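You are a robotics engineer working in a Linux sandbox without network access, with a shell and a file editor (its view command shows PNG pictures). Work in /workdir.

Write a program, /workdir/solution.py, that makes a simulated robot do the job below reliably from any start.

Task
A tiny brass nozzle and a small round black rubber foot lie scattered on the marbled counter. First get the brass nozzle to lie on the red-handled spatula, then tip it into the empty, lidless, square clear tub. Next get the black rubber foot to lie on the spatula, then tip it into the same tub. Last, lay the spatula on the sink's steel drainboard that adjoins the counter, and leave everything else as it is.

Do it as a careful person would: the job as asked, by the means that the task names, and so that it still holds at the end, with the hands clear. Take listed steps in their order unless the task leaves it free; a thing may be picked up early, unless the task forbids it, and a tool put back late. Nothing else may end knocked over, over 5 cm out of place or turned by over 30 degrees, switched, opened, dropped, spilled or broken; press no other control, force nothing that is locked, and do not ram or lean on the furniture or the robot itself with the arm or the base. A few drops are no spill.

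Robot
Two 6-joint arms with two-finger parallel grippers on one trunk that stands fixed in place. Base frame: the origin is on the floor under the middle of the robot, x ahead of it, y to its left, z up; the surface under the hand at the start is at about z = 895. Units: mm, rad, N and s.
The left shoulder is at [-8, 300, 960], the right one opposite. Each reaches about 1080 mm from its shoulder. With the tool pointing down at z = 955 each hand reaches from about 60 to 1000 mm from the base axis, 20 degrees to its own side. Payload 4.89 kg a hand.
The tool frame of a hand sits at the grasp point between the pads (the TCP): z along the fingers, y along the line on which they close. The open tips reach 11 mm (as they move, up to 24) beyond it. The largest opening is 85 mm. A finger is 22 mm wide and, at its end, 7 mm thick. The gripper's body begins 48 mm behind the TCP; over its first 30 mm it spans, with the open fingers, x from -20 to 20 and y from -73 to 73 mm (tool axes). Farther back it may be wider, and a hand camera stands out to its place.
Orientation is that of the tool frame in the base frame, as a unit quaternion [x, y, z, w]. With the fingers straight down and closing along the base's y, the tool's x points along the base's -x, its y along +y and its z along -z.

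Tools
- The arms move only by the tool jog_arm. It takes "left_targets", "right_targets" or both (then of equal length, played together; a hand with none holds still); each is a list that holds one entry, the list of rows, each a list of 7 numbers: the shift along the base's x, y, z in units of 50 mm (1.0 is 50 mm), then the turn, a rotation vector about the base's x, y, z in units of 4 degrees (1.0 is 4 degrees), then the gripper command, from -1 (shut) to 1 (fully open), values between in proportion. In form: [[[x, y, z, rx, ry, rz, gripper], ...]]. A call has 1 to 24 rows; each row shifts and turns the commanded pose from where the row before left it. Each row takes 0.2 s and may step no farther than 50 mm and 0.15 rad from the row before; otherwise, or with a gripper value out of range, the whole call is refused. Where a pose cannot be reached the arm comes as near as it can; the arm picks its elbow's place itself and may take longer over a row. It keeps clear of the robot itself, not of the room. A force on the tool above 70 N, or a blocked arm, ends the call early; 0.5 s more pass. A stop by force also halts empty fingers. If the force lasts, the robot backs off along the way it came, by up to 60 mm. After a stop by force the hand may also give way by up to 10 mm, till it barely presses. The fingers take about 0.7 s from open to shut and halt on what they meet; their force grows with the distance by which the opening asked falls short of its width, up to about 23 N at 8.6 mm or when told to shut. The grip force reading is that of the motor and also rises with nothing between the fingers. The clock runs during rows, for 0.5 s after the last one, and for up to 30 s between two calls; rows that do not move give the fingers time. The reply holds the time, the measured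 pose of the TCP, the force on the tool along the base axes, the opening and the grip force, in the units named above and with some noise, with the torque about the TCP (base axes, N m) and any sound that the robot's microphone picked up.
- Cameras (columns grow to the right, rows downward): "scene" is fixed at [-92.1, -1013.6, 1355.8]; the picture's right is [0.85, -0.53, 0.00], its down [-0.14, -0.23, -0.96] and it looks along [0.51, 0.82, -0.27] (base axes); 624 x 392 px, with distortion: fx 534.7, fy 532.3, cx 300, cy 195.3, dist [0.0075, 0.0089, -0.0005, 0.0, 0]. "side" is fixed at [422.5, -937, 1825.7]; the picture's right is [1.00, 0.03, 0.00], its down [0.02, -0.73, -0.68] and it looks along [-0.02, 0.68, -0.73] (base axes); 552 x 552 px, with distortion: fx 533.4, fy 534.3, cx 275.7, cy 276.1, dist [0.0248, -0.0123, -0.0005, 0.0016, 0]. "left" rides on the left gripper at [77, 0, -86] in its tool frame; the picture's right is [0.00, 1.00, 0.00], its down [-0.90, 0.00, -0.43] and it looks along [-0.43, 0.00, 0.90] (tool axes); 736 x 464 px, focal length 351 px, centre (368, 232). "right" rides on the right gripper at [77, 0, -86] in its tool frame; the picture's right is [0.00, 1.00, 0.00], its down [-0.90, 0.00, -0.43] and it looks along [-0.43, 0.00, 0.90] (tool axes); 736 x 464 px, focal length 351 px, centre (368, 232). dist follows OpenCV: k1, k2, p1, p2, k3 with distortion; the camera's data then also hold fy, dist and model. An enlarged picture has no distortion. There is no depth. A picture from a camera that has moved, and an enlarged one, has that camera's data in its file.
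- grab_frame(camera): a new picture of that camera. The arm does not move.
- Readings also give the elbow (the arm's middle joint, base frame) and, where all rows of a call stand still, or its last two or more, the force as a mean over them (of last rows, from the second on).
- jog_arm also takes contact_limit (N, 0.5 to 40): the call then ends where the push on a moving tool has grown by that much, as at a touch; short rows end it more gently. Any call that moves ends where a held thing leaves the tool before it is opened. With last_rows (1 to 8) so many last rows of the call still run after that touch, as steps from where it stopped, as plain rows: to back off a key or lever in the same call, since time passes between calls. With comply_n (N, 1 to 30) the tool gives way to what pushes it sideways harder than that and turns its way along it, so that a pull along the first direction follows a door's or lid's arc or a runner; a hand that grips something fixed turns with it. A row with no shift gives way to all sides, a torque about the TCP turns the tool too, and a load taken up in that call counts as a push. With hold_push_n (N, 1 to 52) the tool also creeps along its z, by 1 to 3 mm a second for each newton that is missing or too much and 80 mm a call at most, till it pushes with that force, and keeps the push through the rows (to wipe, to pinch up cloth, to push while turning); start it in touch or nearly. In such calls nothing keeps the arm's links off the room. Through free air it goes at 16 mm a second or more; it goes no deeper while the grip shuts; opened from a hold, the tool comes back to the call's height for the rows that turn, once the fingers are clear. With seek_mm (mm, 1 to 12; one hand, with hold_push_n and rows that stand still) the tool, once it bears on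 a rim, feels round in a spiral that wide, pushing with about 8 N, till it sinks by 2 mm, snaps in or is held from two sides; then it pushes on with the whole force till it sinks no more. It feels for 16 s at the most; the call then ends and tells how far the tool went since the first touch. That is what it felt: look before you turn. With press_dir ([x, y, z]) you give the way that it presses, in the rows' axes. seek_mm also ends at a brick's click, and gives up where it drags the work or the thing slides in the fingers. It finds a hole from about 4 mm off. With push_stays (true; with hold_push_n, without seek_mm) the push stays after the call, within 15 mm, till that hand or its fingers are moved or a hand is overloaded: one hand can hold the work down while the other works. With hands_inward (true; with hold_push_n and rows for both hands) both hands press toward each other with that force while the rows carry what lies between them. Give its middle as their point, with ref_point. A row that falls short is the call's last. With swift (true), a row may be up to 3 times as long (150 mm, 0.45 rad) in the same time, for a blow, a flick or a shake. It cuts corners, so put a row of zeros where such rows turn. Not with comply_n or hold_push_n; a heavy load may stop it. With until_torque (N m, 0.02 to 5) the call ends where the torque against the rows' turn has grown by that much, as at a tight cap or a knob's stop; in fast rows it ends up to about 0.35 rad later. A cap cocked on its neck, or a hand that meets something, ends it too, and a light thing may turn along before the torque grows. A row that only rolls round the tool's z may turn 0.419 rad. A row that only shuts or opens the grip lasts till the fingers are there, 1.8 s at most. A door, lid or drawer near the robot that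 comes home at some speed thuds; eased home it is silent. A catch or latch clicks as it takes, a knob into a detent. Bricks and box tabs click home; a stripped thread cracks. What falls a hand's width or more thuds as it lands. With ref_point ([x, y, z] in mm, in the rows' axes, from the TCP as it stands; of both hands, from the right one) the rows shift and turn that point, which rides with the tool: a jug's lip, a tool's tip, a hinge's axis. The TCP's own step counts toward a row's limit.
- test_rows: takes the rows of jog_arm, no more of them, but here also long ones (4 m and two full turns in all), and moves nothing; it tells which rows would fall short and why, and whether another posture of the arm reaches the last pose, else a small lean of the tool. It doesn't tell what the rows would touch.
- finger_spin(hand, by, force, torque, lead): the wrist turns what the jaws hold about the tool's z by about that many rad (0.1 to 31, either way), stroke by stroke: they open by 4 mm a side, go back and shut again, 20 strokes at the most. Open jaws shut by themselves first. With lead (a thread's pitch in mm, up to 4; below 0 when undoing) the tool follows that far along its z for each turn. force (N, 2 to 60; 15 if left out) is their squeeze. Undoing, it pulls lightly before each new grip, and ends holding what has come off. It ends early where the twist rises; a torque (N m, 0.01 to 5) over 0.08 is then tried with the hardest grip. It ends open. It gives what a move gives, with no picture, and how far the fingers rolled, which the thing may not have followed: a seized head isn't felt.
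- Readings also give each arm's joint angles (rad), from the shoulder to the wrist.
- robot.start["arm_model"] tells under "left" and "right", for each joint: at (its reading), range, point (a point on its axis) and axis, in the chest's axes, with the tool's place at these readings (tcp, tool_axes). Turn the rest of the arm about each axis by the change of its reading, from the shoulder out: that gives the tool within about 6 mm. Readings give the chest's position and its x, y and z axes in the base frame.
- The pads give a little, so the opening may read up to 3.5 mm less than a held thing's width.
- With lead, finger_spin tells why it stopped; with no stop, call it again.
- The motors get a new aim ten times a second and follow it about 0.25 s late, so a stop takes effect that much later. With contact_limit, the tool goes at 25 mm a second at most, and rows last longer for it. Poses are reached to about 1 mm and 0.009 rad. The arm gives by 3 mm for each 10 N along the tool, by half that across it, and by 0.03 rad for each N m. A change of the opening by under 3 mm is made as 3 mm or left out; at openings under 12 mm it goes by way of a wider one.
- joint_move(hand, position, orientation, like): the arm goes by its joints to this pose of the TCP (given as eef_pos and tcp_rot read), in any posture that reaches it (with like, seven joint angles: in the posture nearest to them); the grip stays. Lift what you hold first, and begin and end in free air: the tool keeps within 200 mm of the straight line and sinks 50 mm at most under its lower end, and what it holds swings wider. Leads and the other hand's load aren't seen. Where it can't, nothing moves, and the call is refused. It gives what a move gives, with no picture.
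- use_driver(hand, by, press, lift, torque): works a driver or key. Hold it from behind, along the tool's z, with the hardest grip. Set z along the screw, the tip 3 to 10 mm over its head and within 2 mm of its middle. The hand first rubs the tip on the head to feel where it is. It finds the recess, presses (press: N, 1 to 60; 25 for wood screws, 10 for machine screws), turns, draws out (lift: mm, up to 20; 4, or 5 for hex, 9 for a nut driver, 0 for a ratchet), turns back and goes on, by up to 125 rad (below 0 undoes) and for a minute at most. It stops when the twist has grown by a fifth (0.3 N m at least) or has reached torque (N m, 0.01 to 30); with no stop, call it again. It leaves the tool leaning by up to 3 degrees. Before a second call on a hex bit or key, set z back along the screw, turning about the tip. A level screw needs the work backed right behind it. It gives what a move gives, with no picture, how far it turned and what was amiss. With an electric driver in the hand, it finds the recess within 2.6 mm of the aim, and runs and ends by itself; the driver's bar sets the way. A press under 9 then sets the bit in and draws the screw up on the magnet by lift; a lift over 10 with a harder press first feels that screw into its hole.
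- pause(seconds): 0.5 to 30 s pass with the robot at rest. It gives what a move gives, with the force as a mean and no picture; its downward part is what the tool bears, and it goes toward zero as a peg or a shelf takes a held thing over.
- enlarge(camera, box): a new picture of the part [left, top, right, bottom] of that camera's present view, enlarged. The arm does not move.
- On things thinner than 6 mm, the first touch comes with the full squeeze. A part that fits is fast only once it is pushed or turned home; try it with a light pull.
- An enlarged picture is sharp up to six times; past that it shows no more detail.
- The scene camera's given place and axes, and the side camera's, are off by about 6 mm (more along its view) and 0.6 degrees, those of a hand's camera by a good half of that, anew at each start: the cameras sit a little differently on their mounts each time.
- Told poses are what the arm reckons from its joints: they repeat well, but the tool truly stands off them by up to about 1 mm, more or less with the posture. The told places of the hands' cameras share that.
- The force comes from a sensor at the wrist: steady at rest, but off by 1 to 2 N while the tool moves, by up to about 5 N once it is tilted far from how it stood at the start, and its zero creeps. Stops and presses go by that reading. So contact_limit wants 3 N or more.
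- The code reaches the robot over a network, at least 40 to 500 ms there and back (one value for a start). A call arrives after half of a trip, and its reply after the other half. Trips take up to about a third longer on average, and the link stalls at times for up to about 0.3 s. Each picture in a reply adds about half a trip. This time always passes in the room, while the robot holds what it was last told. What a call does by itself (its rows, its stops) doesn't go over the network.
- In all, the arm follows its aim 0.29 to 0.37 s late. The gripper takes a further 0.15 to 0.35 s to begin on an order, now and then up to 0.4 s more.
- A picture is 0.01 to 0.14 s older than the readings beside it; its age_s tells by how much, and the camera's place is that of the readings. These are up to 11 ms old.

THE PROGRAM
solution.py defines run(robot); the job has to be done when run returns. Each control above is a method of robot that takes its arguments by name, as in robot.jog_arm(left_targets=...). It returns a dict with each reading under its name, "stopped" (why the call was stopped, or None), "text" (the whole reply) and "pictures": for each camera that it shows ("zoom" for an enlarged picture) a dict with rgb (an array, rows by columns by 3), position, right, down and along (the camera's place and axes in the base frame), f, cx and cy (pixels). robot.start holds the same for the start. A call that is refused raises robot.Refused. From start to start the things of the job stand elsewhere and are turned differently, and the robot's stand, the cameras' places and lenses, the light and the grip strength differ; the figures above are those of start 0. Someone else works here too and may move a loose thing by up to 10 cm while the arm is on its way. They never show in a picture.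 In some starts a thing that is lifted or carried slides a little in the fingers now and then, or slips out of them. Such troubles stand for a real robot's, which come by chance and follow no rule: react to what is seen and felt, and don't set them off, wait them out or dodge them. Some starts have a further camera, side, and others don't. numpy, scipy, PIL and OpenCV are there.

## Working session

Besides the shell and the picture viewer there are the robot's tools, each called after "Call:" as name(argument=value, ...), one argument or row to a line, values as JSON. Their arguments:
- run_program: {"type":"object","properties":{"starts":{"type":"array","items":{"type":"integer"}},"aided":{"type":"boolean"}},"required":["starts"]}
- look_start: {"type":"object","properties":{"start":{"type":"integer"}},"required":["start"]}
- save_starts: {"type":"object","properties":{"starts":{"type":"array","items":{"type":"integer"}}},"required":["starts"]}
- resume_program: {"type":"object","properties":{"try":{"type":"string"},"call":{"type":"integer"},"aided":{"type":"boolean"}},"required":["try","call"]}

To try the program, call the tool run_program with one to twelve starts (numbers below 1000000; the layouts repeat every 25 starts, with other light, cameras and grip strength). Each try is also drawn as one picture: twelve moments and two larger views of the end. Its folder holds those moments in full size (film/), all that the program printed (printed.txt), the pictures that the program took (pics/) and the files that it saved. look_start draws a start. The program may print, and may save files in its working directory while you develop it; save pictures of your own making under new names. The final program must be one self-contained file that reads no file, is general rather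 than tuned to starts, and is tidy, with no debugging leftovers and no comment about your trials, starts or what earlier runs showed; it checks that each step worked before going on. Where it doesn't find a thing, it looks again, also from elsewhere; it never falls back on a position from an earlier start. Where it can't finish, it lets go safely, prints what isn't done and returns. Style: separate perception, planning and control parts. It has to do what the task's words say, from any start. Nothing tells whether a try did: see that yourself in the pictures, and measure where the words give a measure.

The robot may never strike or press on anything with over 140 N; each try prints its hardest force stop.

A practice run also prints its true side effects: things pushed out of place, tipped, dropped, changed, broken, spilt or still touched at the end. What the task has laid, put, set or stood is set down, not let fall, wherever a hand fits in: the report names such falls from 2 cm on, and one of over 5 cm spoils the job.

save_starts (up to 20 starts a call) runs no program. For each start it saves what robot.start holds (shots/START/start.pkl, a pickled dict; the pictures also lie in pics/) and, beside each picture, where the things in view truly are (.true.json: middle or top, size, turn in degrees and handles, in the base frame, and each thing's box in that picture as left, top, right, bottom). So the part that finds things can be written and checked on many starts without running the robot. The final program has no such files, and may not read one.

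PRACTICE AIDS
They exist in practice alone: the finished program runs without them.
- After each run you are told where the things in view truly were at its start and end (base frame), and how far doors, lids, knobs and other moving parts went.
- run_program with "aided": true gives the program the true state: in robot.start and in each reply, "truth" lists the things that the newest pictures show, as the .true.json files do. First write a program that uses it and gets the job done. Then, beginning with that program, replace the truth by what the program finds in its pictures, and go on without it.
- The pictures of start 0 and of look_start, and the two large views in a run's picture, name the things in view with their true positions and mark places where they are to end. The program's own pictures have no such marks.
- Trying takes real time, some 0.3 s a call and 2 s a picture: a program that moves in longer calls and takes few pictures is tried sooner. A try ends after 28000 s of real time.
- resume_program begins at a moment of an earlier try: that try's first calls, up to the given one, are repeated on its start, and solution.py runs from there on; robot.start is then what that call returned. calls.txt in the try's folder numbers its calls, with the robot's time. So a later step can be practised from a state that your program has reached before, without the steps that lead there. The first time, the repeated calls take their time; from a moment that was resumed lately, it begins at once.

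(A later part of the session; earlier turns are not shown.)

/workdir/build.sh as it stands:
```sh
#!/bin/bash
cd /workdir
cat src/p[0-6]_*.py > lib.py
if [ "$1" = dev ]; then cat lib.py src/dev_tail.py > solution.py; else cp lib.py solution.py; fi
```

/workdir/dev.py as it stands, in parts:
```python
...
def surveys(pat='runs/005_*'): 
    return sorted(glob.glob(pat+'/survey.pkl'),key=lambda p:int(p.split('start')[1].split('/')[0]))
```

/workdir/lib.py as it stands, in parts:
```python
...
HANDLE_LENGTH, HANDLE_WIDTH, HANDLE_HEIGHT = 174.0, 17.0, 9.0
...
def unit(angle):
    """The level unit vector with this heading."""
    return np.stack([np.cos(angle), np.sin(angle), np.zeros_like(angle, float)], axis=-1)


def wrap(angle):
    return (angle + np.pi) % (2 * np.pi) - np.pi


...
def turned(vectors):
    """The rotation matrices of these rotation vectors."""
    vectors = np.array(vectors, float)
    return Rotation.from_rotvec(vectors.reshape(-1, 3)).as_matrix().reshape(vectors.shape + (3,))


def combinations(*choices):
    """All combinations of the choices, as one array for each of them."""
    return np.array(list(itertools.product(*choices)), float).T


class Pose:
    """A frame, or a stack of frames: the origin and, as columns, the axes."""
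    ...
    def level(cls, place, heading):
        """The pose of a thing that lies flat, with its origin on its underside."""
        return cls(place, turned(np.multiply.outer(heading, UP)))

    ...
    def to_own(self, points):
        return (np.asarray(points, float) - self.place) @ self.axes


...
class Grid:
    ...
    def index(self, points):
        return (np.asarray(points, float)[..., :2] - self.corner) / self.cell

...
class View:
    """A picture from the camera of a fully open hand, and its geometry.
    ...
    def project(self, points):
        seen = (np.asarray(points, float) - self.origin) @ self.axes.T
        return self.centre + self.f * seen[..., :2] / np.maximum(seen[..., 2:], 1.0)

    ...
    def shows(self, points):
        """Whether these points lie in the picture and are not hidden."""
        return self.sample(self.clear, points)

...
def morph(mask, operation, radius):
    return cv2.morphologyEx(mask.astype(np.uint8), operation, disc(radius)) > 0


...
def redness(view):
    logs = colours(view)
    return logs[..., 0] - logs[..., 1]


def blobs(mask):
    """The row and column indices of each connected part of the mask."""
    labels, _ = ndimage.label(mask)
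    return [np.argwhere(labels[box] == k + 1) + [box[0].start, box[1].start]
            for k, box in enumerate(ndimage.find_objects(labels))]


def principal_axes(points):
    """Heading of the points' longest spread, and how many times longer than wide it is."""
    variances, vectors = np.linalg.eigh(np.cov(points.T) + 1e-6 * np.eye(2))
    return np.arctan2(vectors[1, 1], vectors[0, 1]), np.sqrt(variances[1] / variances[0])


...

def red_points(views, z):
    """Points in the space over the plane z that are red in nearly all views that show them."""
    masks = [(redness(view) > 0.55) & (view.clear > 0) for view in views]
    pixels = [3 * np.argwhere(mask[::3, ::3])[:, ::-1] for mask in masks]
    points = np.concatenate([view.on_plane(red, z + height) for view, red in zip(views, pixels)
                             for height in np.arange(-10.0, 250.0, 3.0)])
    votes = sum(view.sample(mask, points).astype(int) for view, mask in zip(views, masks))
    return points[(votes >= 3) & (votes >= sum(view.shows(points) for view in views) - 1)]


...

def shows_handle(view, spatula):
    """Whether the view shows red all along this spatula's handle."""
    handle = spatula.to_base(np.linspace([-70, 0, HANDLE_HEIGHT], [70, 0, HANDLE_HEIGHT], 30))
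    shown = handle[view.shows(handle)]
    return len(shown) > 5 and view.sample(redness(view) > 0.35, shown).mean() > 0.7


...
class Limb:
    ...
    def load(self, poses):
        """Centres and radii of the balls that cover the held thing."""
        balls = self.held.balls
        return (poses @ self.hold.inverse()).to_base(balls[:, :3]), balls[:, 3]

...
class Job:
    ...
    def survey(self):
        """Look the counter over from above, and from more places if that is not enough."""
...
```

```bash
cd /workdir; cat src/p4_plan.py
```

```text
# =============================================================================
# Planning
# =============================================================================

FINGERS_DOWN = np.diag([-1.0, 1.0, -1.0])
ARM_BASE = np.array([60.0, -420.0, 960.0])
UPPER_ARM, FOREARM, WRIST_OFFSET, WRIST_LINK, HAND_LENGTH = 425.0, 392.0, 134.0, 100.0, 242.0
SHOULDER_BULGE, LONGEST_SPAN, SHORTEST_SPAN, ROLL_LIMIT = 211.0, 808.0, 140.0, 3.03

# Fittings on the wall behind the counter: how far they may stand out from the
# backsplash, and between which heights over the counter.
FAUCET = (72.0, 295.0, 425.0)
SHELF = (350.0, 700.0, 2000.0)
SINK_SPLASHBACK = (60.0, -50.0, 425.0)
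CLUTTER_HEIGHT = 200.0
# How far behind the counter's front the room is free for the elbows.
AISLE = 440.0

MARGIN = 10.0
LOW_HOVER, HIGH_HOVER, CARRY_GAP = 32.0, 150.0, 35.0
STEEPEST_TIP, SPOUT_HIGHEST, SPOUT_LOWEST = 0.95, TUB_HEIGHT + 45.0, 50.0


def fingertip_reach(opening):
    """How far the fingertips stand out beyond the TCP."""
    return np.interp(opening, [17, 30, 50, 70, 85], [24.0, 23.5, 20.9, 16.3, 10.9])


def hand_pose(state):
    """The pose for a hand's state: its place, its heading and the level way its wrist leans.

    The heading is the way from the camera to the fingers.
    """
    state = np.asarray(state, float)
    lean = np.stack([-state[..., 5], state[..., 4], np.zeros(state.shape[:-1])], axis=-1)
    return Pose(state[..., :3], turned(lean) @ turned(state[..., 3:4] * UP) @ FINGERS_DOWN)


def pitched(place, heading, pitch):
    """A hand's pose with its wrist leaning along its heading."""
    turn = turned(np.multiply.outer(pitch, [0.0, 1.0, 0.0])) @ FINGERS_DOWN
    return Pose.level(place, heading) @ Pose(np.zeros(3), turn)


def spaced(states, step, turn):
    """States along these corners at no more than the given steps; each corner comes twice."""
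    legs = []
    for first, last in zip(states, states[1:]):
        change = last - first
        turning = abs(change[3]) + np.linalg.norm(change[4:])
        count = int(np.ceil(max(np.linalg.norm(change[:3]) / step, turning / turn) - 0.01))
        if count:
            legs.append(np.linspace(first, last, count + 1))
    return np.concatenate(legs) if legs else np.array(states[-1:])


def gap(centres, radii, other_centres, other_radii):
    """The least distance between a stack of sets of balls and one other set."""
    if not len(other_radii):
        return np.full(centres.shape[:-2], np.inf)
    squares = ((centres ** 2).sum(axis=-1)[..., None] + (other_centres ** 2).sum(axis=-1)
               - 2 * centres @ other_centres.T)
    return (np.sqrt(np.maximum(squares, 0)) - radii[:, None] - other_radii).min(axis=(-2, -1))


def box_distance(level, upright):
    """Distance to a body from the level and the upright distance to its faces."""
    return (np.hypot(np.maximum(level, 0), np.maximum(upright, 0))
            + np.minimum(np.maximum(level, upright), 0))


class Posture:
    """How an arm stands, elbow up, with its hand at these poses."""

    def __init__(self, side, poses):
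        inward = 1.0 if side == "right" else -1.0
        base = ARM_BASE * [1, inward, 1]
        wrist = poses.backed(HAND_LENGTH).place - base
        radius = np.maximum(level_distance(wrist, 0.0), WRIST_OFFSET)
        self.swing = (np.arctan2(wrist[..., 1], wrist[..., 0])
                      - inward * np.arcsin(WRIST_OFFSET / radius))
        out, across = unit(self.swing), unit(self.swing + np.pi / 2)
        link = np.cross(poses.axes[..., 2], across)
        link /= np.linalg.norm(link, axis=-1, keepdims=True)
        self.roll = np.arctan2((poses.axes[..., 1] * link).sum(axis=-1),
                               -(poses.axes[..., 0] * link).sum(axis=-1))
        bend = wrist - WRIST_LINK * link
        forearm_end = bend - inward * WRIST_OFFSET * across
        span = np.linalg.norm(forearm_end, axis=-1)
        cosine = (UPPER_ARM ** 2 + span ** 2 - FOREARM ** 2) / (2 * UPPER_ARM * span)
        rise = (np.arctan2(forearm_end[..., 2], (forearm_end * out).sum(axis=-1))
                + np.arccos(np.clip(cosine, -1, 1)))[..., None]
        elbow = UPPER_ARM * (np.cos(rise) * out + np.sin(rise) * UP)
        shoulder = inward * WRIST_OFFSET * across

        links = [bend, (bend + forearm_end) / 2, shoulder + elbow, shoulder + elbow / 2]
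        links += [forearm_end + share * (elbow - forearm_end) for share in np.linspace(0, 1, 6)]
        self.centres = base + np.stack(links, axis=-2)
        self.radii = np.array([55.0, 50, 70, 65, 58, 50, 50, 50, 55, 70])
        self.shoulder_front = base[0] + SHOULDER_BULGE * np.sin(np.maximum(-inward * self.swing, 0))
        self.slack = np.minimum(np.minimum(LONGEST_SPAN - span, span - SHORTEST_SPAN),
                                200.0 * (ROLL_LIMIT - np.abs(self.roll)))


@dataclass
class Limb:
    """An arm with its hand.

    `hold` is the hand's pose in the frame of the `held` thing.  `knocks` are
    the postures in which the arm has met something unforeseen.
    """
    side: str
    pose: Pose = None
    opening: float = FULLY_OPEN
    held: Thing = None
    hold: Pose = None
    knocks: tuple = ()

    def state(self, pose):
        """The hand's state at this pose, with the heading that the wrist can roll to."""
        wrist = -pose.axes[:, 2]
        lean = wrist[:2] / np.sinc(np.arccos(np.clip(wrist[2], -1, 1)) / np.pi)
        upright = turned([lean[1], -lean[0], 0]) @ pose.axes
        posture = Posture(self.side, pose)
        natural = posture.swing - posture.roll
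        heading = natural + wrap(np.arctan2(-upright[1, 0], -upright[0, 0]) - natural)
        return np.r_[pose.place, heading, lean]

    def turning(self, poses):
        """How far the wrist has to roll to get to these poses."""
        return np.abs(Posture(self.side, poses).roll - Posture(self.side, self.pose).roll)

    def note_slope(self, slope):
        """Correct the hold if the held thing has turned between the fingertips; true if so."""
        way = self.hold.inverse().axes[:, 0]
        angle = wrap(2 * (slope - np.arctan2(-way[2], way[0]))) / 2
        if abs(angle) < 0.05:
            return False
        pinch = np.array([0.0, 0.0, fingertip_reach(self.opening) - 4.0])
        self.hold = self.hold @ Pose(pinch, turned([0.0, -angle, 0.0])) @ Pose(-pinch, np.eye(3))
        return True

    def load(self, poses):
        """Centres and radii of the balls that cover the held thing."""
        balls = self.held.balls
        return (poses @ self.hold.inverse()).to_base(balls[:, :3]), balls[:, 3]

    def balls(self, poses):
        """Centres and radii of the balls that cover the arm, the hand and its load."""
        tip, half = fingertip_reach(self.opening), self.opening / 2
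        body = [(0, 0, -255, 50), (0, 0, -210, 42), (0, 0, -170, 45), (0, 0, -130, 45),
                (0, 0, -90, 45), (80, 0, -92, 25), (-42, 0, -120, 25)]
        finger = [(0, half + 4, tip - 10, 12), (0, half + 9, tip - 32, 14),
                  (0, 26 + 0.55 * half, -35, 20), (0, 39 + 0.25 * half, -62, 25)]
        hand = np.vstack([body, finger, np.multiply(finger, [1, -1, 1, 1])])
        arm = Posture(self.side, poses)
        sets = [(poses.to_base(hand[:, :3]), hand[:, 3]), (arm.centres, arm.radii)]
        centres, radii = zip(*sets, *([self.load(poses)] if self.held else []))
        return np.concatenate(centres, axis=-2), np.concatenate(radii)


def camera_pixel(hand, point):
    """Where a point shows in the picture of a hand at this pose, or these poses."""
    seen = ((hand.inverse() @ Pose(point, np.eye(3))).place - CAMERA_PLACE) @ CAMERA_AXES.T
    return CAMERA_CENTRE + CAMERA_F * seen[..., :2] / seen[..., 2:]


def zoom_box(hand, tub):
    """The part of the hand camera's picture that shows the tub and the counter round it."""
    middle = tub.place + TUB_HEIGHT / 2 * UP
    centre = camera_pixel(hand, middle)
    half = CAMERA_F * np.array([270.0, 190.0]) / np.linalg.norm(hand.to_base(CAMERA_PLACE) - middle)
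    corners = np.clip([centre - half, centre + half], 0, 2 * CAMERA_CENTRE)
    return [int(value) for value in corners.ravel()]


def grasps_on(thing, level_only=False):
    """Hand poses in the thing's frame with the open fingertips on the ground, and their costs."""
    if thing is SPATULA and level_only:
        along, heading, pitch, roll = combinations((-10, 10, 30), (0,), (0,), (0,))
    elif thing is SPATULA:
        along, heading, pitch, roll = combinations(
            (-10, 15, 40, 62, -40), (0, np.pi), (0, 0.2, -0.2, 0.42, -0.42), (0, 0.17, -0.17))
    else:
        along, heading, pitch, roll = combinations(
            (0,), np.radians(np.arange(0, 360, 30)), (0, 0.15, -0.15, 0.32, -0.32), (0,))
    lean = pitch[:, None] * unit(heading) + roll[:, None] * unit(heading + np.pi / 2)
    poses = hand_pose(np.c_[along, np.zeros((len(along), 2)), heading, lean[:, :2]])
    corner = np.abs(poses.axes[:, 2, :2]) @ [11.0, thing.opening / 2 + 7.0]
    costs = np.abs(along + 10) / 80 + 3.0 * np.abs(pitch) + 8.0 * np.abs(roll)
    return poses.backed(fingertip_reach(thing.opening)).raised(corner), costs


def cheapest(costs, clearances, what):
    """The index of the best choice among those that keep clear of everything."""
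    totals = np.where(clearances >= MARGIN, costs + np.maximum(35.0 - clearances, 0) / 30, np.inf)
    if not np.isfinite(totals.min()):
        raise Setback(f"there is no room {what}")
    return int(totals.argmin())


class Planner:
    """Chooses poses and paths that keep the arms clear of the room and of each other."""

    def __init__(self, world, right, left):
        self.world, self.right, self.left = world, right, left

    def to_fixtures(self, points):
        counter = self.world.counter
        to_wall, height = counter.back - points[..., 0], points[..., 2] - counter.z

        def to_fitting(depth, bottom, top):
            return box_distance(to_wall - depth, np.maximum(bottom - height, height - top))

        to_splashback = np.maximum(to_fitting(*SINK_SPLASHBACK), counter.left - points[..., 1])
        to_clutter = box_distance(counter.to_clutter(points), height - CLUTTER_HEIGHT)
        return np.min([to_wall, to_fitting(*FAUCET), to_fitting(*SHELF), to_splashback,
                       to_clutter, points[..., 0] - counter.front + AISLE], axis=0)

    def beside_tub(self, points):
        """Level distance from the tub's lip, negative over the tub."""
        return rounded_distance(self.world.tub.to_own(points), TUB_LIP)

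    def to_tub(self, points):
        """Distance to the tub's walls, from outside or inside."""
        own = self.world.tub.to_own(points)
        over_rim = own[..., 2] - TUB_HEIGHT
        taper = np.minimum(over_rim, 0) * (TUB_OPENING - TUB_FLOOR)[0] / TUB_HEIGHT
        within = taper - rounded_distance(own, TUB_OPENING)
        return box_distance(np.maximum(rounded_distance(own, TUB_LIP), within), over_rim)

    def loose_balls(self, ignored=()):
        lying = [np.c_[pose.to_base(thing.balls[:, :3]), thing.balls[:, 3]]
                 for thing, pose in self.world.poses.items()
                 if pose is not None and thing not in ignored]
        balls = np.vstack(lying + [np.zeros((0, 4))])
        return balls[:, :3], balls[:, 3]

    def clearance(self, limb, poses, ignored=()):
        """How much room the limb has at these poses, the limits of its joints included."""
        other = self.left if limb.side == "right" else self.right
        centres, radii = limb.balls(poses)
        posture = Posture(limb.side, poses)
        to_room = np.minimum(self.to_fixtures(centres), self.to_tub(centres)) - radii
        from_knocks = [np.linalg.norm(posture.centres - knock, axis=-1).max(axis=-1) / 3
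                       for knock in (self.right if limb.side == "right" else self.left).knocks]
        return np.min([to_room.min(axis=-1), posture.slack, *from_knocks,
                       self.world.counter.front - posture.shoulder_front,
                       gap(centres, radii, *other.balls(other.pose)) - 20.0,
                       gap(centres, radii, *self.loose_balls(ignored)) + 7.0], axis=0)

    def route(self, limb, goal):
        """The corners of a way to the goal: back along the fingers, across, and in again."""
        counter = self.world.counter
        lowest = counter.z + fingertip_reach(0) + CARRY_GAP
        ends = [(pose, limb.state(pose)) for pose in (limb.pose, goal)]
        heights = {max(pose.place[2], lowest) for pose, _ in ends} | {lowest + TUB_HEIGHT - 10}
        vias = combinations(counter.back - np.array([200, 350, 500]),
                            counter.left - np.arange(30, 700, 150)).T

        def lifted(pose, state, height):
            distance = max(height - pose.place[2], 0.0) / -pose.axes[2, 2]
            return np.r_[pose.backed(distance).place, state[3:]]

        options = []
        rises, falls = (np.unique([lifted(*end, height) for height in heights], axis=0)
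                        for end in ends)
        for rise, fall, via in itertools.product(rises, falls, [None, *vias]):
            midway = np.r_[max(rise[2], fall[2]), (rise[3:] + fall[3:]) / 2]
            detour = [] if via is None else [np.r_[via, midway]]
            corners = [ends[0][1], rise, *detour, fall, ends[1][1]]
            poses = hand_pose(spaced(corners, 12.0, 0.07))
            options.append((self._path_cost(limb, poses), corners, poses))
        for _, corners, poses in sorted(options, key=lambda option: option[0]):
            room = self.clearance(limb, poses)
            if room.min() >= min(MARGIN, room[0], room[-1]) - 2.0:
                return corners
        raise Setback(f"there is no clear way for the {limb.side} hand")

    def _path_cost(self, limb, poses):
        """Short ways are best.  An empty hand keeps high; a load keeps low and off the tub."""
        world = self.world
        centres, radii = limb.balls(poses)
        low = centres[..., 2] - radii < world.counter.z + TUB_HEIGHT + 5
        costs = 1.0 + 4.0 * (low & (self.beside_tub(centres) - radii < 70)).any(axis=-1)
        if limb.held:
            load, _ = limb.load(poses)
            costs += (load[..., 2].min(axis=-1) - world.drainboard.z) / 80
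            costs += 30.0 * (self.beside_tub(load).min(axis=-1) < 25)
            costs += 10.0 * (load[:, -1, 0] < world.counter.front + 40)
        else:
            costs += 3.0 * low.any(axis=-1)
        return costs.sum()

    def grasp_room(self, thing, grasps):
        """Clearance of the right hand just over these grasps, and down at them."""
        hand = Limb("right")
        return np.minimum(self.clearance(hand, grasps.backed(LOW_HOVER), [thing]),
                          self.clearance(replace(hand, opening=thing.opening), grasps,
                                         [thing, SPATULA] if self._rides(thing) else [thing]))

    def _rides(self, thing):
        return thing is not SPATULA and self.world.on_blade(self.world.poses[thing].place)

    def grasp(self, thing, level_only=False):
        """The pose at which the right hand's fingertips touch the ground beside the thing."""
        grasps, costs = grasps_on(thing, level_only)
        grasps = self.world.poses[thing] @ grasps
        costs = costs + 0.15 * self.right.turning(grasps)
        return grasps[cheapest(costs, self.grasp_room(thing, grasps), f"to take the {thing.name}")]

    def vantage(self, thing):
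        """A pose from which the right camera sees the thing well."""
        pose = self.world.poses[thing]
        if thing is not SPATULA and self.world.in_tub(pose.place):
            return self._vantage_over_tub()
        grasps, costs = grasps_on(thing)
        grasps = pose @ grasps
        hovers = grasps.backed(HIGH_HOVER)
        costs = costs + 0.15 * self.right.turning(hovers) + (self.grasp_room(thing, grasps) < MARGIN)
        if thing is SPATULA:
            costs += 0.6 * (hovers.axes[:, :, 0] @ pose.axes[:, 0] > 0)
        room = self.clearance(self.right, hovers)
        return hovers[cheapest(costs, room, f"to look at the {thing.name}")]

    def _vantage_over_tub(self):
        tub, aside = self.world.tub, np.arange(-120, 121, 30)
        x, y, heading, pitch = combinations(aside, aside, np.radians(np.arange(0, 360, 45)),
                                            (-0.15, 0.0, 0.2, 0.45))
        cameras = tub.place + np.c_[x, y, np.full_like(x, 340.0)]
        poses = pitched(cameras, heading, pitch) @ Pose(-CAMERA_PLACE, np.eye(3))
        off_centre = np.abs(camera_pixel(poses, tub.place) - CAMERA_CENTRE * [1, 0.65]).max(axis=-1)
        costs = np.hypot(x, y) / 50 + (off_centre / 90) ** 2 + 0.15 * self.right.turning(poses)
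        return poses[cheapest(costs, self.clearance(self.right, poses), "to look into the tub")]

    def crowded(self, part):
        """Whether the spatula lies too close beside the part for the fingers to get at it."""
        grasps = self.world.poses[part] @ grasps_on(part)[0]
        to_spatula = level_distance(self.world.poses[SPATULA].to_base(SPATULA.balls[:, :3]),
                                    self.world.poses[part].place).min()
        return to_spatula < 60.0 and self.grasp_room(part, grasps).max() < MARGIN

    def handiness(self, spatulas):
        """Room to spare for loading spatulas at these poses and for lifting them level."""
        counter = self.world.counter
        load = (spatulas @ Pose(LOAD_POINT, np.eye(3))).place
        grasp = spatulas @ grasps_on(SPATULA, level_only=True)[0][0]
        ends = spatulas.to_base(SPATULA.balls[:, :3])
        loading = Posture("right", Pose(load, grasp.axes).raised(2 * CARRY_GAP))
        return np.min([self.grasp_room(SPATULA, grasp),
                       (self.to_fixtures(loading.centres) - loading.radii).min(axis=-1),
                       counter.inside(load) - 55.0, counter.back - 140.0 - load[..., 0],
                       counter.inside(grasp.place), self.beside_tub(load) - 65.0,
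                       self.beside_tub(ends).min(axis=-1) - 15.0], axis=0)

    def _laying_room(self, hands):
        """Clearance of the right hand as it sets its load down at these poses and opens."""
        limb = replace(self.right, opening=self.right.held.opening)
        return np.minimum(self.clearance(limb, hands), self.clearance(limb, hands.raised(CARRY_GAP)))

    def free_spot(self):
        """The right hand's pose for setting its load down on the open counter."""
        counter, limb = self.world.counter, self.right
        x, y, heading = combinations(np.arange(counter.front + 90, counter.back - 120, 40),
                                     np.arange(counter.left - 70, counter.left - 700, -40),
                                     np.radians(np.arange(0, 360, 30)))
        spots = Pose.level(np.c_[x, y, np.full_like(x, counter.z)], heading)
        hands = spots @ limb.hold
        centres, radii = limb.load(hands)
        apart = np.minimum(gap(centres, radii, *self.loose_balls()),
                           self.beside_tub(centres).min(axis=-1))
        room = np.min([self._laying_room(hands), counter.inside(centres).min(axis=-1) - 15,
                       apart - 25], axis=0)
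        if limb.held is SPATULA:
            room = np.minimum(room, self.handiness(spots) - 10)
        costs = (level_distance(hands.place, limb.pose.place) / 250 + 0.3 * limb.turning(hands)
                 + np.maximum(90 - apart, 0) / 40)
        return hands[cheapest(costs, room, f"to set the {limb.held.name} down")]

    def blade_spot(self):
        """The right hand's pose for setting its part on the blade."""
        load = self.world.poses[SPATULA].to_base(LOAD_POINT)
        hands = Pose.level(load, np.radians(np.arange(0, 360, 15))) @ self.right.hold
        limb = replace(self.right, opening=self.right.held.opening)
        room = self.clearance(limb, hands, [SPATULA])
        return hands[cheapest(0.3 * limb.turning(hands), room, "over the blade")]

    def drainboard_spot(self):
        """The right hand's pose for laying the spatula well within the drainboard."""
        board, limb = self.world.drainboard, self.right
        cells = board.grid.cells(board.z)[::12, ::12].reshape(-1, 3)
        cells = cells[board.inside(cells) > 50]
        headings = np.radians(np.arange(0, 360, 20))
        hands = Pose.level(np.repeat(cells, len(headings), axis=0),
                           np.tile(headings, len(cells))) @ limb.hold
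        within = board.inside(limb.load(hands)[0]).min(axis=-1)
        room = np.min([self._laying_room(hands), within - 15,
                       self.clearance(limb, hands.raised(DRAINBOARD_DEPTH + CARRY_GAP))], axis=0)
        costs = (np.maximum(90 - within, 0) / 30 + 0.15 * limb.turning(hands)
                 + level_distance(hands.place, limb.pose.place) / 1000)
        return hands[cheapest(costs, room, "on the drainboard")]

    def tipping(self):
        """The right hand's states from holding the blade level over the tub to tipping it in.

        The blade dips toward its tip; where the wall is in the hand's way, it
        dips to one side.
        """
        limb, tub = self.right, self.world.tub
        headings, slews = combinations(np.radians(np.arange(0, 360, 15)),
                                       np.radians([0, 30, -30, 60, -60, 85, -85]))
        level = self._tipped(headings, slews, 0.0, SPOUT_HIGHEST)
        steep = self._tipped(headings, slews, STEEPEST_TIP, TUB_HEIGHT + 15.0)
        room = np.minimum(self.clearance(limb, level), self.clearance(limb, steep))
        approach = level_distance(level.place, limb.pose.place)
        costs = (1.2 * np.abs(slews) + approach / 250 + 0.3 * limb.turning(level)
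                 + np.maximum(35 - room, 0) / 20)

        angles = np.linspace(0, STEEPEST_TIP, 12)
        heights = np.arange(SPOUT_HIGHEST, SPOUT_LOWEST, -3.0)
        for choice in (index for index in np.argsort(costs) if room[index] >= MARGIN):
            poses = self._tipped(headings[choice], slews[choice], angles[:, None], heights)
            clear = np.logical_and.accumulate(self.clearance(limb, poses) >= MARGIN, axis=1)
            if clear[:, 0].all():
                lowest = clear.sum(axis=1) - 1
                states = [limb.state(poses[step, low]) for step, low in enumerate(lowest)]
                if np.abs(np.diff(states, axis=0)[:, 3]).max() < 0.5:
                    return [limb.state(poses[0, 0])] + states
        raise Setback("there is no room to tip the spatula")

    def _tipped(self, heading, slew, angle, height):
        """Hand poses with the blade turned down by `angle` toward `heading + slew`.

        It turns about the point of its edge where the part leaves; that is held
        at `height` over the counter, a little past the tub's middle.
        """
        with np.errstate(divide="ignore"):
            run = np.minimum((BLADE_TIP - LOAD_POINT[0]) / np.cos(slew),
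                             BLADE_WIDTH / 2 / np.abs(np.sin(slew)))
        spout = LOAD_POINT + np.asarray(run)[..., None] * unit(slew)
        past = np.asarray(15.0 * np.cos(slew) - 10.0 * np.abs(np.sin(slew)))[..., None]
        target = self.world.tub.place + past * unit(heading + slew) + np.multiply.outer(height, UP)
        dip = turned(np.asarray(angle)[..., None] * unit(heading + slew + np.pi / 2))
        return Pose(target, dip) @ Pose.level(np.zeros(3), heading) @ Pose(-spout, np.eye(3)) \
            @ self.right.hold

    def watch_posts(self, tipping):
        """Poses, best first, from which the left camera sees the tub and is not in the way."""
        tub = self.world.tub
        places = combinations(self.world.counter.back - np.array([160, 260, 360, 460]),
                              np.arange(-250, 400, 70), tub.place[2] + np.array([260, 310])).T
        way = tub.place + TUB_HEIGHT * UP - places
        slant = np.arctan2(level_distance(way, 0.0) + 77.0, 86.0 - way[:, 2])
        poses = pitched(places, np.arctan2(way[:, 1], way[:, 0]), -np.clip(slant - 0.45, 0, 0.6))

        swept, radii = self.right.balls(hand_pose(tipping[::3]))
        apart = gap(*self.left.balls(poses), swept.reshape(-1, 3), np.tile(radii, len(swept)))
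        room = np.minimum(self.clearance(self.left, poses) - 10, apart - 50)

        cameras = poses.to_base(CAMERA_PLACE[None])
        lines = tub.to_base(LIP_OUTLINE[::4]) - cameras
        lines /= np.linalg.norm(lines, axis=-1, keepdims=True)
        misses = np.linalg.norm(np.cross(lines[:, :, None], (swept[0] - cameras)[:, None]), axis=-1)
        costs = slant + 1.5 * (misses < radii).any(axis=-1).mean(axis=-1)
        return [poses[index] for index in np.argsort(costs) if room[index] >= MARGIN]
```

```bash
cd /workdir; cat src/p6_job.py src/dev_tail.py src/dev_drop.py t_space.py dev.py t_plan.py
```

```text
# =============================================================================
# The job
# =============================================================================

def post(x, y, height, heading, pitch):
    """A pose high over the counter; the angles are in degrees."""
    return pitched([x, y, NOMINAL_COUNTER_Z + height], np.radians(heading), np.radians(pitch))


RIGHT_POSTS = [post(420, -540, 335, 0, 5), post(380, -300, 335, 0, 5), post(360, -60, 335, 0, 5),
               post(470, 110, 305, 90, 10), post(600, -10, 305, 0, 0), post(640, -290, 305, 0, 0),
               post(610, -590, 305, 0, 0), post(520, -520, 305, -90, 25),
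               post(550, -210, 305, -90, 25)]
MORE_POSTS = [post(480, -400, 260, -40, 10), post(560, -330, 260, 50, 10),
              post(420, -150, 260, 40, 15), post(560, -60, 260, -50, 10),
              post(450, 200, 260, 45, 0)]
LEFT_POSTS = [post(480, -40, 305, -70, -15), post(450, 330, 335, 0, 5)]
LEFT_REST = post(380, 520, 405, 0, 0)

MOST_STEPS, MOST_SETBACKS_IN_A_ROW = 30, 8


class Job:
    """Does the task step by step, and before each step looks at how things stand."""

    def __init__(self, robot):
        self.link = Link(robot)
        self.right, self.left = Hand(self.link, "right"), Hand(self.link, "left")
        self.world = self.planner = None
        self.spatula_laid = False

    def survey(self):
        """Look the counter over from above, and from more places if that is not enough."""
        unknown, pictures = np.zeros(6), self.link.robot.start["pictures"]
        views = [View(pictures[side], side, limb.pose.axes, unknown)
                 for side, limb in self.link.limbs.items()]

        def visit(hand, posts):
            for pose in posts:
                hand.go(pose)
                views.append(hand.look(unknown))

        visit(self.right, RIGHT_POSTS[:1])
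        visit(self.left, LEFT_POSTS)
        self.left.go(LEFT_REST)
        visit(self.right, RIGHT_POSTS[1:])
        try:
            self.world = World(views)
        except Setback:
            visit(self.right, MORE_POSTS)
            self.world = World(views)
        self.planner = Planner(self.world, self.right.limb, self.left.limb)

    def travel(self, hand, goal):
        hand.follow(self.planner.route(hand.limb, goal))

    def look(self):
        view = self.right.look(self.world.mounts["right"])
        self.world.watch_tub(view)
        return view

    def search(self, thing):
        """Look for a lost thing from one post after another, the nearest first."""
        here, views = self.right.limb.pose.place, []
        for posts in (RIGHT_POSTS, MORE_POSTS):
            for pose in sorted(posts, key=lambda pose: level_distance(pose.place, here)):
                if self.planner.clearance(self.right.limb, pose) >= 0:
                    self.travel(self.right, pose)
                    views.append(self.look())
                    found = self.world.search(thing, views) if len(views) > 1 else None
                    if found is not None:
                        return found
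        raise Setback(f"the {thing.name} is nowhere to be seen")

    def seek(self, thing):
        """Where the thing lies now, from a close look."""
        poses = self.world.poses
        for _ in range(4):
            if poses[thing] is None:
                poses[thing] = self.search(thing)
            expected = poses[thing]
            self.travel(self.right, self.planner.vantage(thing))
            poses[thing] = self.world.sight(thing, self.look())
            if is_near(expected, poses[thing], 60.0, 0.5):
                return poses[thing]
        raise Setback(f"the {thing.name} can't be made out")

    def pick(self, thing, level_only=False):
        """Take the thing, if a last look from just above shows it still in its place."""
        poses, grasp = self.world.poses, self.planner.grasp(thing, level_only)
        self.travel(self.right, grasp.backed(LOW_HOVER))
        seen = self.world.sight(thing, self.look())
        if not is_near(poses[thing], seen, 8.0, 0.1):
            raise Setback(f"the {thing.name} is not where it was")
        self.right.pinch(thing, seen, seen @ poses[thing].inverse() @ grasp)
        poses[thing] = None

    def has_slid(self):
        """Whether the spatula has turned in the fingers since it was last looked at."""
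        limb = self.right.limb
        if limb.held is not SPATULA:
            return False
        slope = handle_slope(self.right.look(self.world.mounts["right"]), limb.pose)
        return slope is not None and limb.note_slope(slope)

    def put(self, choose_spot, **tolerances):
        """Carry the held thing to the spot that the planner chooses, and set it down."""
        thing = self.right.limb.held
        for _ in range(3):
            spot = choose_spot()
            self.travel(self.right, spot.raised(CARRY_GAP))
            if not self.has_slid():
                break
        self.world.poses[thing] = self.right.set_down(spot, **tolerances)

    def check_tub(self, tipping):
        """Make sure with the left camera that the tub is under the blade."""
        right, mount = self.right.limb, self.world.mounts["left"]
        for pose in self.planner.watch_posts(tipping)[:10:3]:
            self.travel(self.left, pose)
            view = self.left.look(mount, zoom_box(self.left.limb.pose, self.world.tub))
            view.hide(*right.balls(right.pose))
            if self.world.watch_tub(view):
                return
        raise Setback("the tub can't be made out")

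    def tip(self, part):
        """Carry the loaded spatula over the tub, tip it, and lay it down again."""
        self.pick(SPATULA, level_only=True)
        self.world.poses[part] = None
        for _ in range(5):
            tub, tipping = self.world.tub, self.planner.tipping()
            self.travel(self.right, hand_pose(tipping[0]))
            if not self.has_slid():
                self.check_tub(tipping)
                if self.world.tub is tub:
                    break
                self.travel(self.left, LEFT_REST)
        else:
            raise Setback("the blade can't be brought over the tub")
        self.right.sweep(tipping[1:])
        self.link.call("pause", seconds=1.0)
        self.world.poses[part] = Pose.level(tub.place, 0.0)
        self.right.follow(tipping[::-1][::3] + tipping[:1])
        self.travel(self.left, LEFT_REST)
        self.has_slid()
        self.put(self.planner.free_spot)

    def advance(self, part):
        """Take the next step in getting the part into the tub; true once it is seen there."""
        if self.world.in_tub(self.seek(part).place):
            return True
        handy = self.planner.handiness(self.seek(SPATULA)) >= MARGIN
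        if handy and self.world.on_blade(self.world.poses[part].place, margin=11.0):
            self.tip(part)
        elif not handy or self.planner.crowded(part):
            self.pick(SPATULA)
            self.put(self.planner.free_spot)
        else:
            self.pick(part)
            self.put(self.planner.blade_spot)
        return False

    def put_spatula_away(self):
        """Take the next step in laying the spatula on the drainboard; true once it is seen there."""
        outline = self.seek(SPATULA).to_base(SPATULA.balls[:, :3])
        if self.spatula_laid and self.world.drainboard.inside(outline).min() > 0:
            return True
        self.spatula_laid = False
        self.pick(SPATULA)
        self.put(self.planner.drainboard_spot, early=12.0, late=20.0)
        self.spatula_laid = True
        return False

    def recover(self):
        """Get both hands empty, open and out of the way."""
        right = self.right.limb
        if right.held and right.opening < EMPTY_WIDTH:
            below = right.pose @ right.hold.inverse()
            self.world.poses[right.held] = Pose.level(
                at_height(below.place, self.world.ground(below.place)), below.heading)
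            right.held = right.hold = None
        if level_distance(self.left.limb.pose.place, LEFT_REST.place) > 20:
            self.travel(self.left, LEFT_REST)
        if right.held:
            self.put(self.planner.free_spot)
        elif self.right.asked_opening < FULLY_OPEN:
            self.right.release()

    def persist(self, step, *arguments):
        """Repeat the step until it tells that its work is done."""
        setbacks = 0
        for _ in range(MOST_STEPS):
            try:
                if setbacks:
                    self.recover()
                if step(*arguments):
                    return
                setbacks = 0
            except Setback as setback:
                setbacks += 1
                if setbacks == MOST_SETBACKS_IN_A_ROW:
                    raise
                print(f"Looking again: {setback}.")
        raise Setback("too many attempts")

    def give_up(self):
        """Set down what is held, straight below if no better place can be reached."""
        limb = self.right.limb
        try:
            if self.planner:
                self.recover()
        except Setback:
            if limb.held:
                self.right.set_down(limb.pose, early=0.0, late=250.0)


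def run(robot):
    job = Job(robot)
    steps = [("look the counter over", job.survey),
             ("tip the brass nozzle into the tub", lambda: job.persist(job.advance, NOZZLE)),
             ("tip the rubber foot into the tub", lambda: job.persist(job.advance, FOOT)),
             ("lay the spatula on the drainboard", lambda: job.persist(job.put_spatula_away))]
    for index, (_, step) in enumerate(steps):
        try:
            step()
        except Setback as setback:
            print(f"Not done ({setback}): " + "; ".join(name for name, _ in steps[index:]) + ".")
            job.give_up()
            return
    print("Both parts are in the tub and the spatula lies on the drainboard.")


# ---- development logging only ----
_plain_run = run
def run(robot):
    import pickle, time, traceback
    np.set_printoptions(suppress=True, precision=1, linewidth=250)
    log = open('log.txt', 'w'); last = {}; n = [0]; views = []; clock = [0.0]
    short = {'spray jet': 'N', 'rubber foot': 'F', 'rubber spatula': 'S', 'small clear tub': 'T'}
    def truth(r):
        out = []
        for t in r.get('truth') or []:
            k = short.get(t['name'])
            if k:
                v = np.r_[t['centre'], t['yaw'], t.get('tilt', 0)]
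                if k not in last or np.abs(v - last[k]).max() > 0.9:
                    out.append(f"{k}{v.round().astype(int)}"); last[k] = v
        return ' '.join(out)
    print('start', truth(robot.start), file=log)
    call = Link.call
    def logged(self, tool, **a):
        r = call(self, tool, **a); n[0] += 1
        side = 'left' if 'left_targets' in a or a.get('camera') == 'left' else 'right'
        l = self.limbs[side]; s = l.state(l.pose); clock[0] = r.get('clock', clock[0])
        rows = len((a.get(side + '_targets') or [[]])[0])
        print(f"  #{n[0]} {clock[0]:.1f} {tool[:4]} {side[0]}{rows} {s[:3]} {np.degrees(s[3:]).round().astype(int)} w{l.opening} F{r.get(side + '_ft_force', '')} M{r.get(side + '_wrist_torque', '')} {(r.get('stopped') or '')[:150]} | {truth(r)} {'SOUND ' + str([x for x in r['text'].splitlines() if 'sound' in x.lower() or 'heard' in x.lower()]) if 'sound' in r['text'].lower() or 'heard' in r['text'].lower() else ''}", file=log, flush=True)
        return r
    Link.call = logged
    look = Hand.look
    def looked(self, mount, box=None):
        v = look(self, mount, box)
        p = {k: x for k, x in v.picture.items() if k != 'rgb'}
        p.update(png=cv2.imencode('.png', v.picture['rgb'])[1], hand=v.side, tcp=(self.limb.pose.place, v.tool_axes), name=n[0], mount=mount, truth=dict(last), other=(self.link.limbs['right'].pose.place, self.link.limbs['right'].pose.axes))
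        views.append(p); return v
    Hand.look = looked
    def fmt(x):
        if isinstance(x, Pose): return f"{x.place} {np.degrees(x.heading):.1f}"
        if isinstance(x, Thing): return x.name
        if callable(x): return x.__name__
        return '' if isinstance(x, (View, list)) else str(x)
    def trace(cls, name):
        f = getattr(cls, name)
        def g(self, *a, **k):
            if cls is Job: print(name, *map(fmt, a), file=log)
            try: r = f(self, *a, **k)
            except Setback as e:
                print(f' {name} SETBACK', e, file=log); raise
            if cls is not Job: print(f' {name}', *[fmt(x) for x in a if isinstance(x, (Thing, float))], '->', fmt(r), fmt(self.tub) if name == 'watch_tub' and r else '', file=log)
            return r
        setattr(cls, name, g)
    for name in ('seek', 'search', 'pick', 'put', 'tip', 'check_tub', 'recover'): trace(Job, name)
    for name in ('sight', 'search', 'watch_tub'): trace(World, name)
    trace(Hand, 'touch'); trace(Limb, 'note_slope')
    try: _plain_run(robot)
    except Exception:
        print(traceback.format_exc()[-300:] if "looked" not in traceback.format_exc()[-20:] else ""); traceback.print_exc(file=log)
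    pickle.dump({'views': views, 'start_truth': robot.start.get('truth') or []}, open('survey.pkl', 'wb'))

# ---- development only: let go of the spatula at a chosen moment ----
_logged_run = run
def run(robot):
    import os
    rng = np.random.default_rng(int(abs(sum(robot.start['right_eef_pos'])) * 10) + DROP_SEED)
    kind = DROP_KINDS[int(rng.integers(len(DROP_KINDS)))]
    print('DROP', kind)
    state = {'done': False, 'job': None, 'phase': ''}
    init, play = Job.__init__, Hand._play
    def new_init(self, robot): init(self, robot); state['job'] = self
    Job.__init__ = new_init
    def phase(cls, name):
        f = getattr(cls, name)
        def g(self, *a, **k):
            state['phase'] = name
            return f(self, *a, **k)
        setattr(cls, name, g)
    phase(Hand, 'sweep'); phase(Planner, 'tipping'); phase(Planner, 'drainboard_spot'); phase(Planner, 'free_spot')
    if kind == 'rim': Job.advance = lambda self, part: True
    def dropping(self, poses, **limits):
        limb = self.limb
        if not state['done'] and limb.held is SPATULA:
            w = state['job'].world; n = len(poses.place); k = None
            com = (poses @ limb.hold.inverse()).to_base([[60., 0, 0]])[:, 0]
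            if kind == 'approach' and state['phase'] == 'tipping': k = max(n - int(rng.integers(0, 5)), 1)
            if kind == 'mid' and state['phase'] == 'sweep': k = int(rng.integers(3, n))
            if kind == 'rim' and state['phase'] == 'drainboard_spot':
                k = int(np.abs(com[:, 1] - w.counter.left - rng.uniform(-10, 100)).argmin()) + 1
            if k:
                state['done'] = True
                play(self, poses[:k], **limits)
                self.asked_opening = 30.0; play(self, limb.pose[None])
                self.asked_opening = 0.0
                try: play(self, limb.pose[None])
                finally:
                    if DROP_LOOK:
                        job = state['job']; job.recover(); here = limb.pose.place
                        for pose in sorted(RIGHT_POSTS + MORE_POSTS, key=lambda p: level_distance(p.place, here))[:7]:
                            if job.planner.clearance(limb, pose) >= 0:
                                self.go(limb.pose.raised(max(1200 - limb.pose.place[2], 0))); job.travel(self, pose); job.look()
                        raise KeyError('looked')
        return play(self, poses, **limits)
    Hand._play = dropping
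    _logged_run(robot)
import sys,time
from dev import *
from lib import *
for path in surveys(sys.argv[1]):
    d=load(path); vs=[v for v in d['views'] if v['hand']=='right']
    k=len(vs)
    while k>0 and vs[k-1]['tcp'][0][2]>1140 and len(vs)-k<7: k-=1
    vs=vs[k:]
    if len(vs)<3: continue
    S=vs[-1]['truth']['S']; out=[]
    for n in range(3,len(vs)+1):
        t0=time.time(); views=[View(v,'right',v['tcp'][1],v['mount']) for v in vs[:n]]
        pts=red_points(views,895.); o=spatulas_along(pts)
        if not o: out.append(f'-({len(pts)})'); continue
        p=min(o,key=lambda p:abs(wrap(p.heading-np.radians(S[3]))))
        out.append(f"{p.to_own(S[:3])-[38.5,0,4.5]} {np.degrees(wrap(p.heading-np.radians(S[3]))):.0f}/{-np.degrees(np.arcsin(p.axes[2,0]))-S[4]:.0f} L{[round(sum(blade_likeness(v,q) for v in views)/n,1) for q in (p,o[0] if o[1] is p else o[1])]}")
    print(path.split('/')[1],S[4],*out[:3],'..',out[-1],round(time.time()-t0,1))
import pickle, glob, numpy as np, cv2
from mont import mont
np.set_printoptions(suppress=True,precision=1,linewidth=200)
def load(path):
    d=pickle.load(open(path,'rb'))
    for v in d['views']: v['rgb']=cv2.imdecode(v.pop('png'),cv2.IMREAD_COLOR)
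    d['T']={t['name']:t for t in d['start_truth']}
    d['V']={v['name']:v for v in d['views']}
    return d
def surveys(pat='runs/005_*'): 
    return sorted(glob.glob(pat+'/survey.pkl'),key=lambda p:int(p.split('start')[1].split('/')[0]))
import pickle,glob,json,copy,time,sys
import numpy as np
np.set_printoptions(suppress=True,precision=0,linewidth=200)
from lib import *
import dbg
W=pickle.load(open('tmp/worlds.pkl','rb'))
def layout(s):
    T={}
    for f in glob.glob(f'shots/{s}/pics/*.true.json'):
        for x in json.load(open(f))['things']: T[x['name']]=x
    w=copy.copy(W[round((T['clean side drainboard']['centre'][1]-442)/50) if 'centre' in T['clean side drainboard'] else round((list(T['clean side drainboard'].values())[1][1]-442)/50)])
    z=w.counter.z; P=lambda n:Pose.level(at_height(T[n]['centre'],z),np.radians(T[n]['yaw']))
    w.tub=P('small clear tub'); w.poses={NOZZLE:P('spray jet'),FOOT:P('rubber foot'),SPATULA:P('rubber spatula')@Pose([-38.5,0,0],np.eye(3))}
    return w
def walk(w,verbose=False):
    R=Limb('right',RIGHT_POSTS[-1]); L=Limb('left',LEFT_REST); pl=Planner(w,R,L); log=[]
    def st(p): s=R.state(p); return np.r_[s[:3],np.degrees(s[3:])]
    def travel(limb,goal):
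        c=pl.route(limb,goal); limb.pose=goal
        if verbose: print('     route',limb.side,[np.r_[x[:3],np.degrees(x[3:])] for x in c[1:]])
        return c
    def pick(t,lv=False):
        g=pl.grasp(t,lv); travel(R,g.backed(LOW_HOVER)); R.pose=g; R.held=t; R.hold=w.poses[t].inverse()@g.backed(t.pinches[0][0]); w.poses[t]=None; R.opening=16
        s=st(g)
        if np.abs(s[4:]).max()>1: log.append(f'lean({t.name[:8]} {s[4:]})')
    def put(h):
        travel(R,h.raised(CARRY_GAP)); p=h@R.hold.inverse(); w.poses[R.held]=Pose.level(p.place,p.heading); R.held=None; R.opening=85; R.pose=h.backed(LOW_HOVER); return p
    for part in (NOZZLE,FOOT):
        travel(R,pl.vantage(part)); travel(R,pl.vantage(SPATULA))
        if pl.handiness(w.poses[SPATULA])<MARGIN:
            pick(SPATULA); p=put(pl.free_spot()); log.append(f'stage{p.place[:2]}{np.degrees(p.heading):.0f}')
            assert pl.handiness(w.poses[SPATULA])>=MARGIN
        pick(part); put(pl.blade_spot()); travel(R,pl.vantage(part)); travel(R,pl.vantage(SPATULA))
        pick(SPATULA,True); w.poses[part]=None
        tp=pl.tipping(); travel(R,hand_pose(tp[0])); posts=pl.watch_posts(tp); travel(L,posts[0])
        tip=(hand_pose(np.array(tp))@R.hold.inverse()).to_base(LOAD_POINT[None])[:,0]
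        log.append(f'tip h{np.degrees(tp[0][3]):.0f} end{np.degrees(tp[-1][4:])} z{tip[[1,5,8,-1],2]-w.counter.z} L{posts[0].place}')
        w.poses[part]=Pose.level(w.tub.place,0.0); travel(L,LEFT_REST); p=put(pl.free_spot()); travel(R,pl.vantage(part))
    travel(R,pl.vantage(SPATULA)); pick(SPATULA); p=put(pl.drainboard_spot()); log.append(f'board{p.to_base([38.5,0,0])[:2]}{np.degrees(p.heading):.0f}'); travel(R,pl.vantage(SPATULA))
    return log
if __name__=='__main__':
  for s in map(int,sys.argv[1:]) if len(sys.argv)>1 else range(25):
    t0=time.time()
    try: print(s,*walk(layout(s),len(sys.argv)==2),round(time.time()-t0,1))
    except Setback as e:
        import traceback; print(s,'FAIL',e,[l.line for l in traceback.extract_tb(e.__traceback__)][1][:80])
```

```bash
cd /workdir; python3 - <<'EOF'
import re
p='src/p2_find.py'; s=open(p).read()
a=s.index('def red_points'); b=s.index('def shows_handle')
new='''def handle_rays(view):
    """For each long red blob that shows whole, the rays to its two ends."""
    red = morph(redness(view) > 0.55, cv2.MORPH_CLOSE, 3) & (view.clear > 0)
    for cells in (cells for cells in blobs(red) if len(cells) > 300):
        heading, slenderness = principal_axes(cells)
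        middle, way = cells.mean(axis=0), unit(heading)[:2]
        along = (cells - middle) @ way
        ends = np.array([along.min(), along.max()])
        beyond = view.rays((middle + np.outer(ends + [-5, 5], way))[:, ::-1])
        if slenderness > 3.0 and view.shows(view.origin + 100.0 * beyond).all():
            yield view.rays((middle + np.outer(ends, way))[:, ::-1])


def crossing(origins, rays):
    """The point nearest to these lines, and by how much it misses them."""
    rays = rays / np.linalg.norm(rays, axis=-1, keepdims=True)
    across = np.eye(3) - rays[:, :, None] * rays[:, None]
    point = np.linalg.pinv(across.sum(axis=0)) @ np.einsum("kij,kj->i", across, origins)
    return point, np.linalg.norm(np.cross(point - origins, rays), axis=-1).max()


def triangulate_handle(views):
    """The two ends of the red handle in space, or None if no two views agree on them."""
    strips = [(view.origin, rays) for view in views for rays in handle_rays(view)]
    found = []
    for (here, first), (there, second) in itertools.combinations(strips, 2):
        for rays in (np.stack([first, second], axis=1), np.stack([first, second[::-1]], axis=1)):
            ends, misses = zip(*(crossing(np.array([here, there]), pair) for pair in rays))
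            if (np.linalg.norm(here - there) > 100 and max(misses) < 4.0
                    and abs(np.linalg.norm(ends[0] - ends[1]) - HANDLE_LENGTH) < 10.0):
                found.append(sorted(ends, key=lambda end: end @ ...))
    return found


'''
open('tmp/tri_draft.py','w').write(new.replace("key=lambda end: end @ ...","key=lambda e:0"))
EOF
cat > t_tri.py <<'EOF'
import sys,time
from dev import *
from lib import *
exec(open('tmp/tri_draft.py').read())
for path in surveys(sys.argv[1]):
    d=load(path); vs=[v for v in d['views'] if v['hand']=='right']
    k=len(vs)
    while k>0 and vs[k-1]['tcp'][0][2]>1140 and len(vs)-k<7: k-=1
    vs=vs[k:]
    if len(vs)<3: continue
    S=vs[-1]['truth']['S']; out=[]
    views=[View(v,'right',v['tcp'][1],v['mount']) for v in vs]
    print(path.split('/')[1],S,[len(list(handle_rays(v))) for v in views])
    for e in triangulate_handle(views):
        e=np.array(e); w=e[1]-e[0]; L=np.linalg.norm(w); w/=L
        if w@unit(np.radians(S[3]))<0: w=-w
        p=Pose.level(e.mean(0),np.arctan2(w[1],w[0]))@Pose(np.zeros(3),turned([0,-np.arcsin(w[2]),0]))
        out.append(f"{(p.to_own(S[:3])-[38.5,0,0]).round().astype(int)} {np.degrees(wrap(p.heading-np.radians(S[3]))):.0f}/{-np.degrees(np.arcsin(w[2]))-S[4]:.0f} L{L:.0f}")
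    print('    ',*out[:8],sep=' | ')
EOF
./build.sh dev; python3 t_tri.py 'runs/013_*'
```

```text
013_start0 [463. -65. 899. -30.   0.] [1, 1, 0, 0, 0, 1, 0]
     | [-1  1  1] -0/-1 L177 | [-1  1 -1] -0/-0 L177 | [0 1 1] -0/-1 L178
013_start1 [ 593. -458.  991.   55.   44.] [1, 1, 0, 0, 0, 0, 0]
     | [ 1  2 -1] -1/-1 L184
013_start6 [ 557. -293.  899.  -42.    0.] [1, 0, 1, 1, 1, 0, 1]
     | [-1  0  0] 0/-0 L178 | [-1  1 -2] -0/-0 L177 | [-1  1 -2] -0/-1 L178 | [-2  0  0] -0/0 L178 | [-2  0  0] -0/0 L178 | [-2  0  0] 0/-1 L179 | [-1  1 -3] -0/-0 L177 | [-1  1 -2] -0/-1 L178
013_start9 [ 545. -293.  998.  -45.   49.] [0, 0, 1, 1, 1, 0, 0]
    
013_start10 [476. -43. 899.   0.   0.] [1, 1, 1, 1, 0, 1, 0]
     | [-2  0 -3] 0/-0 L177 | [-1  0 -5] 0/0 L177 | [-2  0 -3] 0/0 L178 | [-1  1 -4] 0/-1 L176 | [-1  0 -5] 0/-0 L177 | [-2  0 -3] 0/-0 L178 | [-1  2 -7] 0/-1 L176 | [ 0  0 -2] 0/-1 L178
013_start14 [494.  93. 899.  -8.   0.] [1, 0, 0, 1, 0, 0, 0]
     | [ 0 -2  2] -0/1 L181
013_start15 [ 467. -490.  985.  -43.   43.] [1, 1, 1, 1, 0, 0, 0]
     | [-3  1 -1] 1/-5 L183 | [-2  0 -1] 1/-6 L178 | [-2  0 -1] 0/-6 L177 | [-3  1  0] -0/-4 L183
013_start17 [ 687. -355.  997.   67.   48.] [0, 1, 1, 0, 1, 0, 0]
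     | [ 1 -2 -3] 5/-3 L177 | [-1 -1 -1] 4/-1 L182
013_start20 [ 549.   49.  899. -179.    0.] [1, 1, 1, 1, 1, 1, 0]
     | [-1  0 -4] 0/0 L177 | [-1  0 -5] 0/-1 L177 | [ 0  1 -4] 0/-1 L178 | [ 0  0 -5] 0/-1 L179 | [-1  0 -4] 0/-0 L178 | [-1  0 -5] 0/-2 L178 | [ 0  0 -4] 0/-1 L179 | [ 0  0 -3] 0/0 L178
013_start23 [ 349. -388.  899.  -56.    0.] [0, 1, 1, 1, 0, 0, 0]
     | [ 0  0 -5] 0/0 L177 | [ 0 -1 -5] 0/-1 L177 | [ 1  0 -2] 0/-0 L178
```

```bash
cd /workdir; cat mont.py; python3 - <<'EOF'
from dev import *
from lib import *
exec(open('tmp/tri_draft.py').read())
ims=[]
for st in (9,1,17):
    d=load(f'runs/013_start{st}/survey.pkl'); vs=[v for v in d['views'] if v['hand']=='right'][-7:]
    for v in vs[:4] if st!=9 else vs[1:5]:
        V=View(v,'right',v['tcp'][1],v['mount']); im=v['rgb'].copy()
        red=morph(redness(V)>0.55,cv2.MORPH_CLOSE,3)&(V.clear>0)
        im[red&~morph(red,cv2.MORPH_ERODE,1)]=(0,255,0)
        for r in handle_rays(V):
            for p in V.project(V.origin+100*r): cv2.circle(im,tuple(map(int,p)),4,(0,0,255),1)
        ims.append(cv2.resize(im,None,fx=0.66,fy=0.66,interpolation=cv2.INTER_AREA))
cv2.imwrite('tmp/a.png',np.vstack([np.hstack(ims[i:i+4]) for i in (0,4,8)])[...,::-1])
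EOF
```

```text
import sys, numpy as np
from PIL import Image, ImageDraw
def mont(files,out,cols=3,scale=1.0,labels=None):
    ims=[Image.open(f).convert('RGB') if isinstance(f,str) else Image.fromarray(f) for f in files]
    w=int(max(i.width for i in ims)*scale);h=int(max(i.height for i in ims)*scale)
    rows=(len(ims)+cols-1)//cols
    M=Image.new('RGB',(w*cols,h*rows))
    for k,i in enumerate(ims):
        i=i.resize((int(i.width*scale),int(i.height*scale)),Image.LANCZOS)
        ImageDraw.Draw(i).text((3,3),str(labels[k] if labels else (files[k] if isinstance(files[k],str) else k))[-40:],fill=(0,255,0))
        M.paste(i,((k%cols)*w,(k//cols)*h))
    M.save(out)
if __name__=='__main__':
    mont(sys.argv[4:],sys.argv[1],int(sys.argv[2]),float(sys.argv[3]))
```

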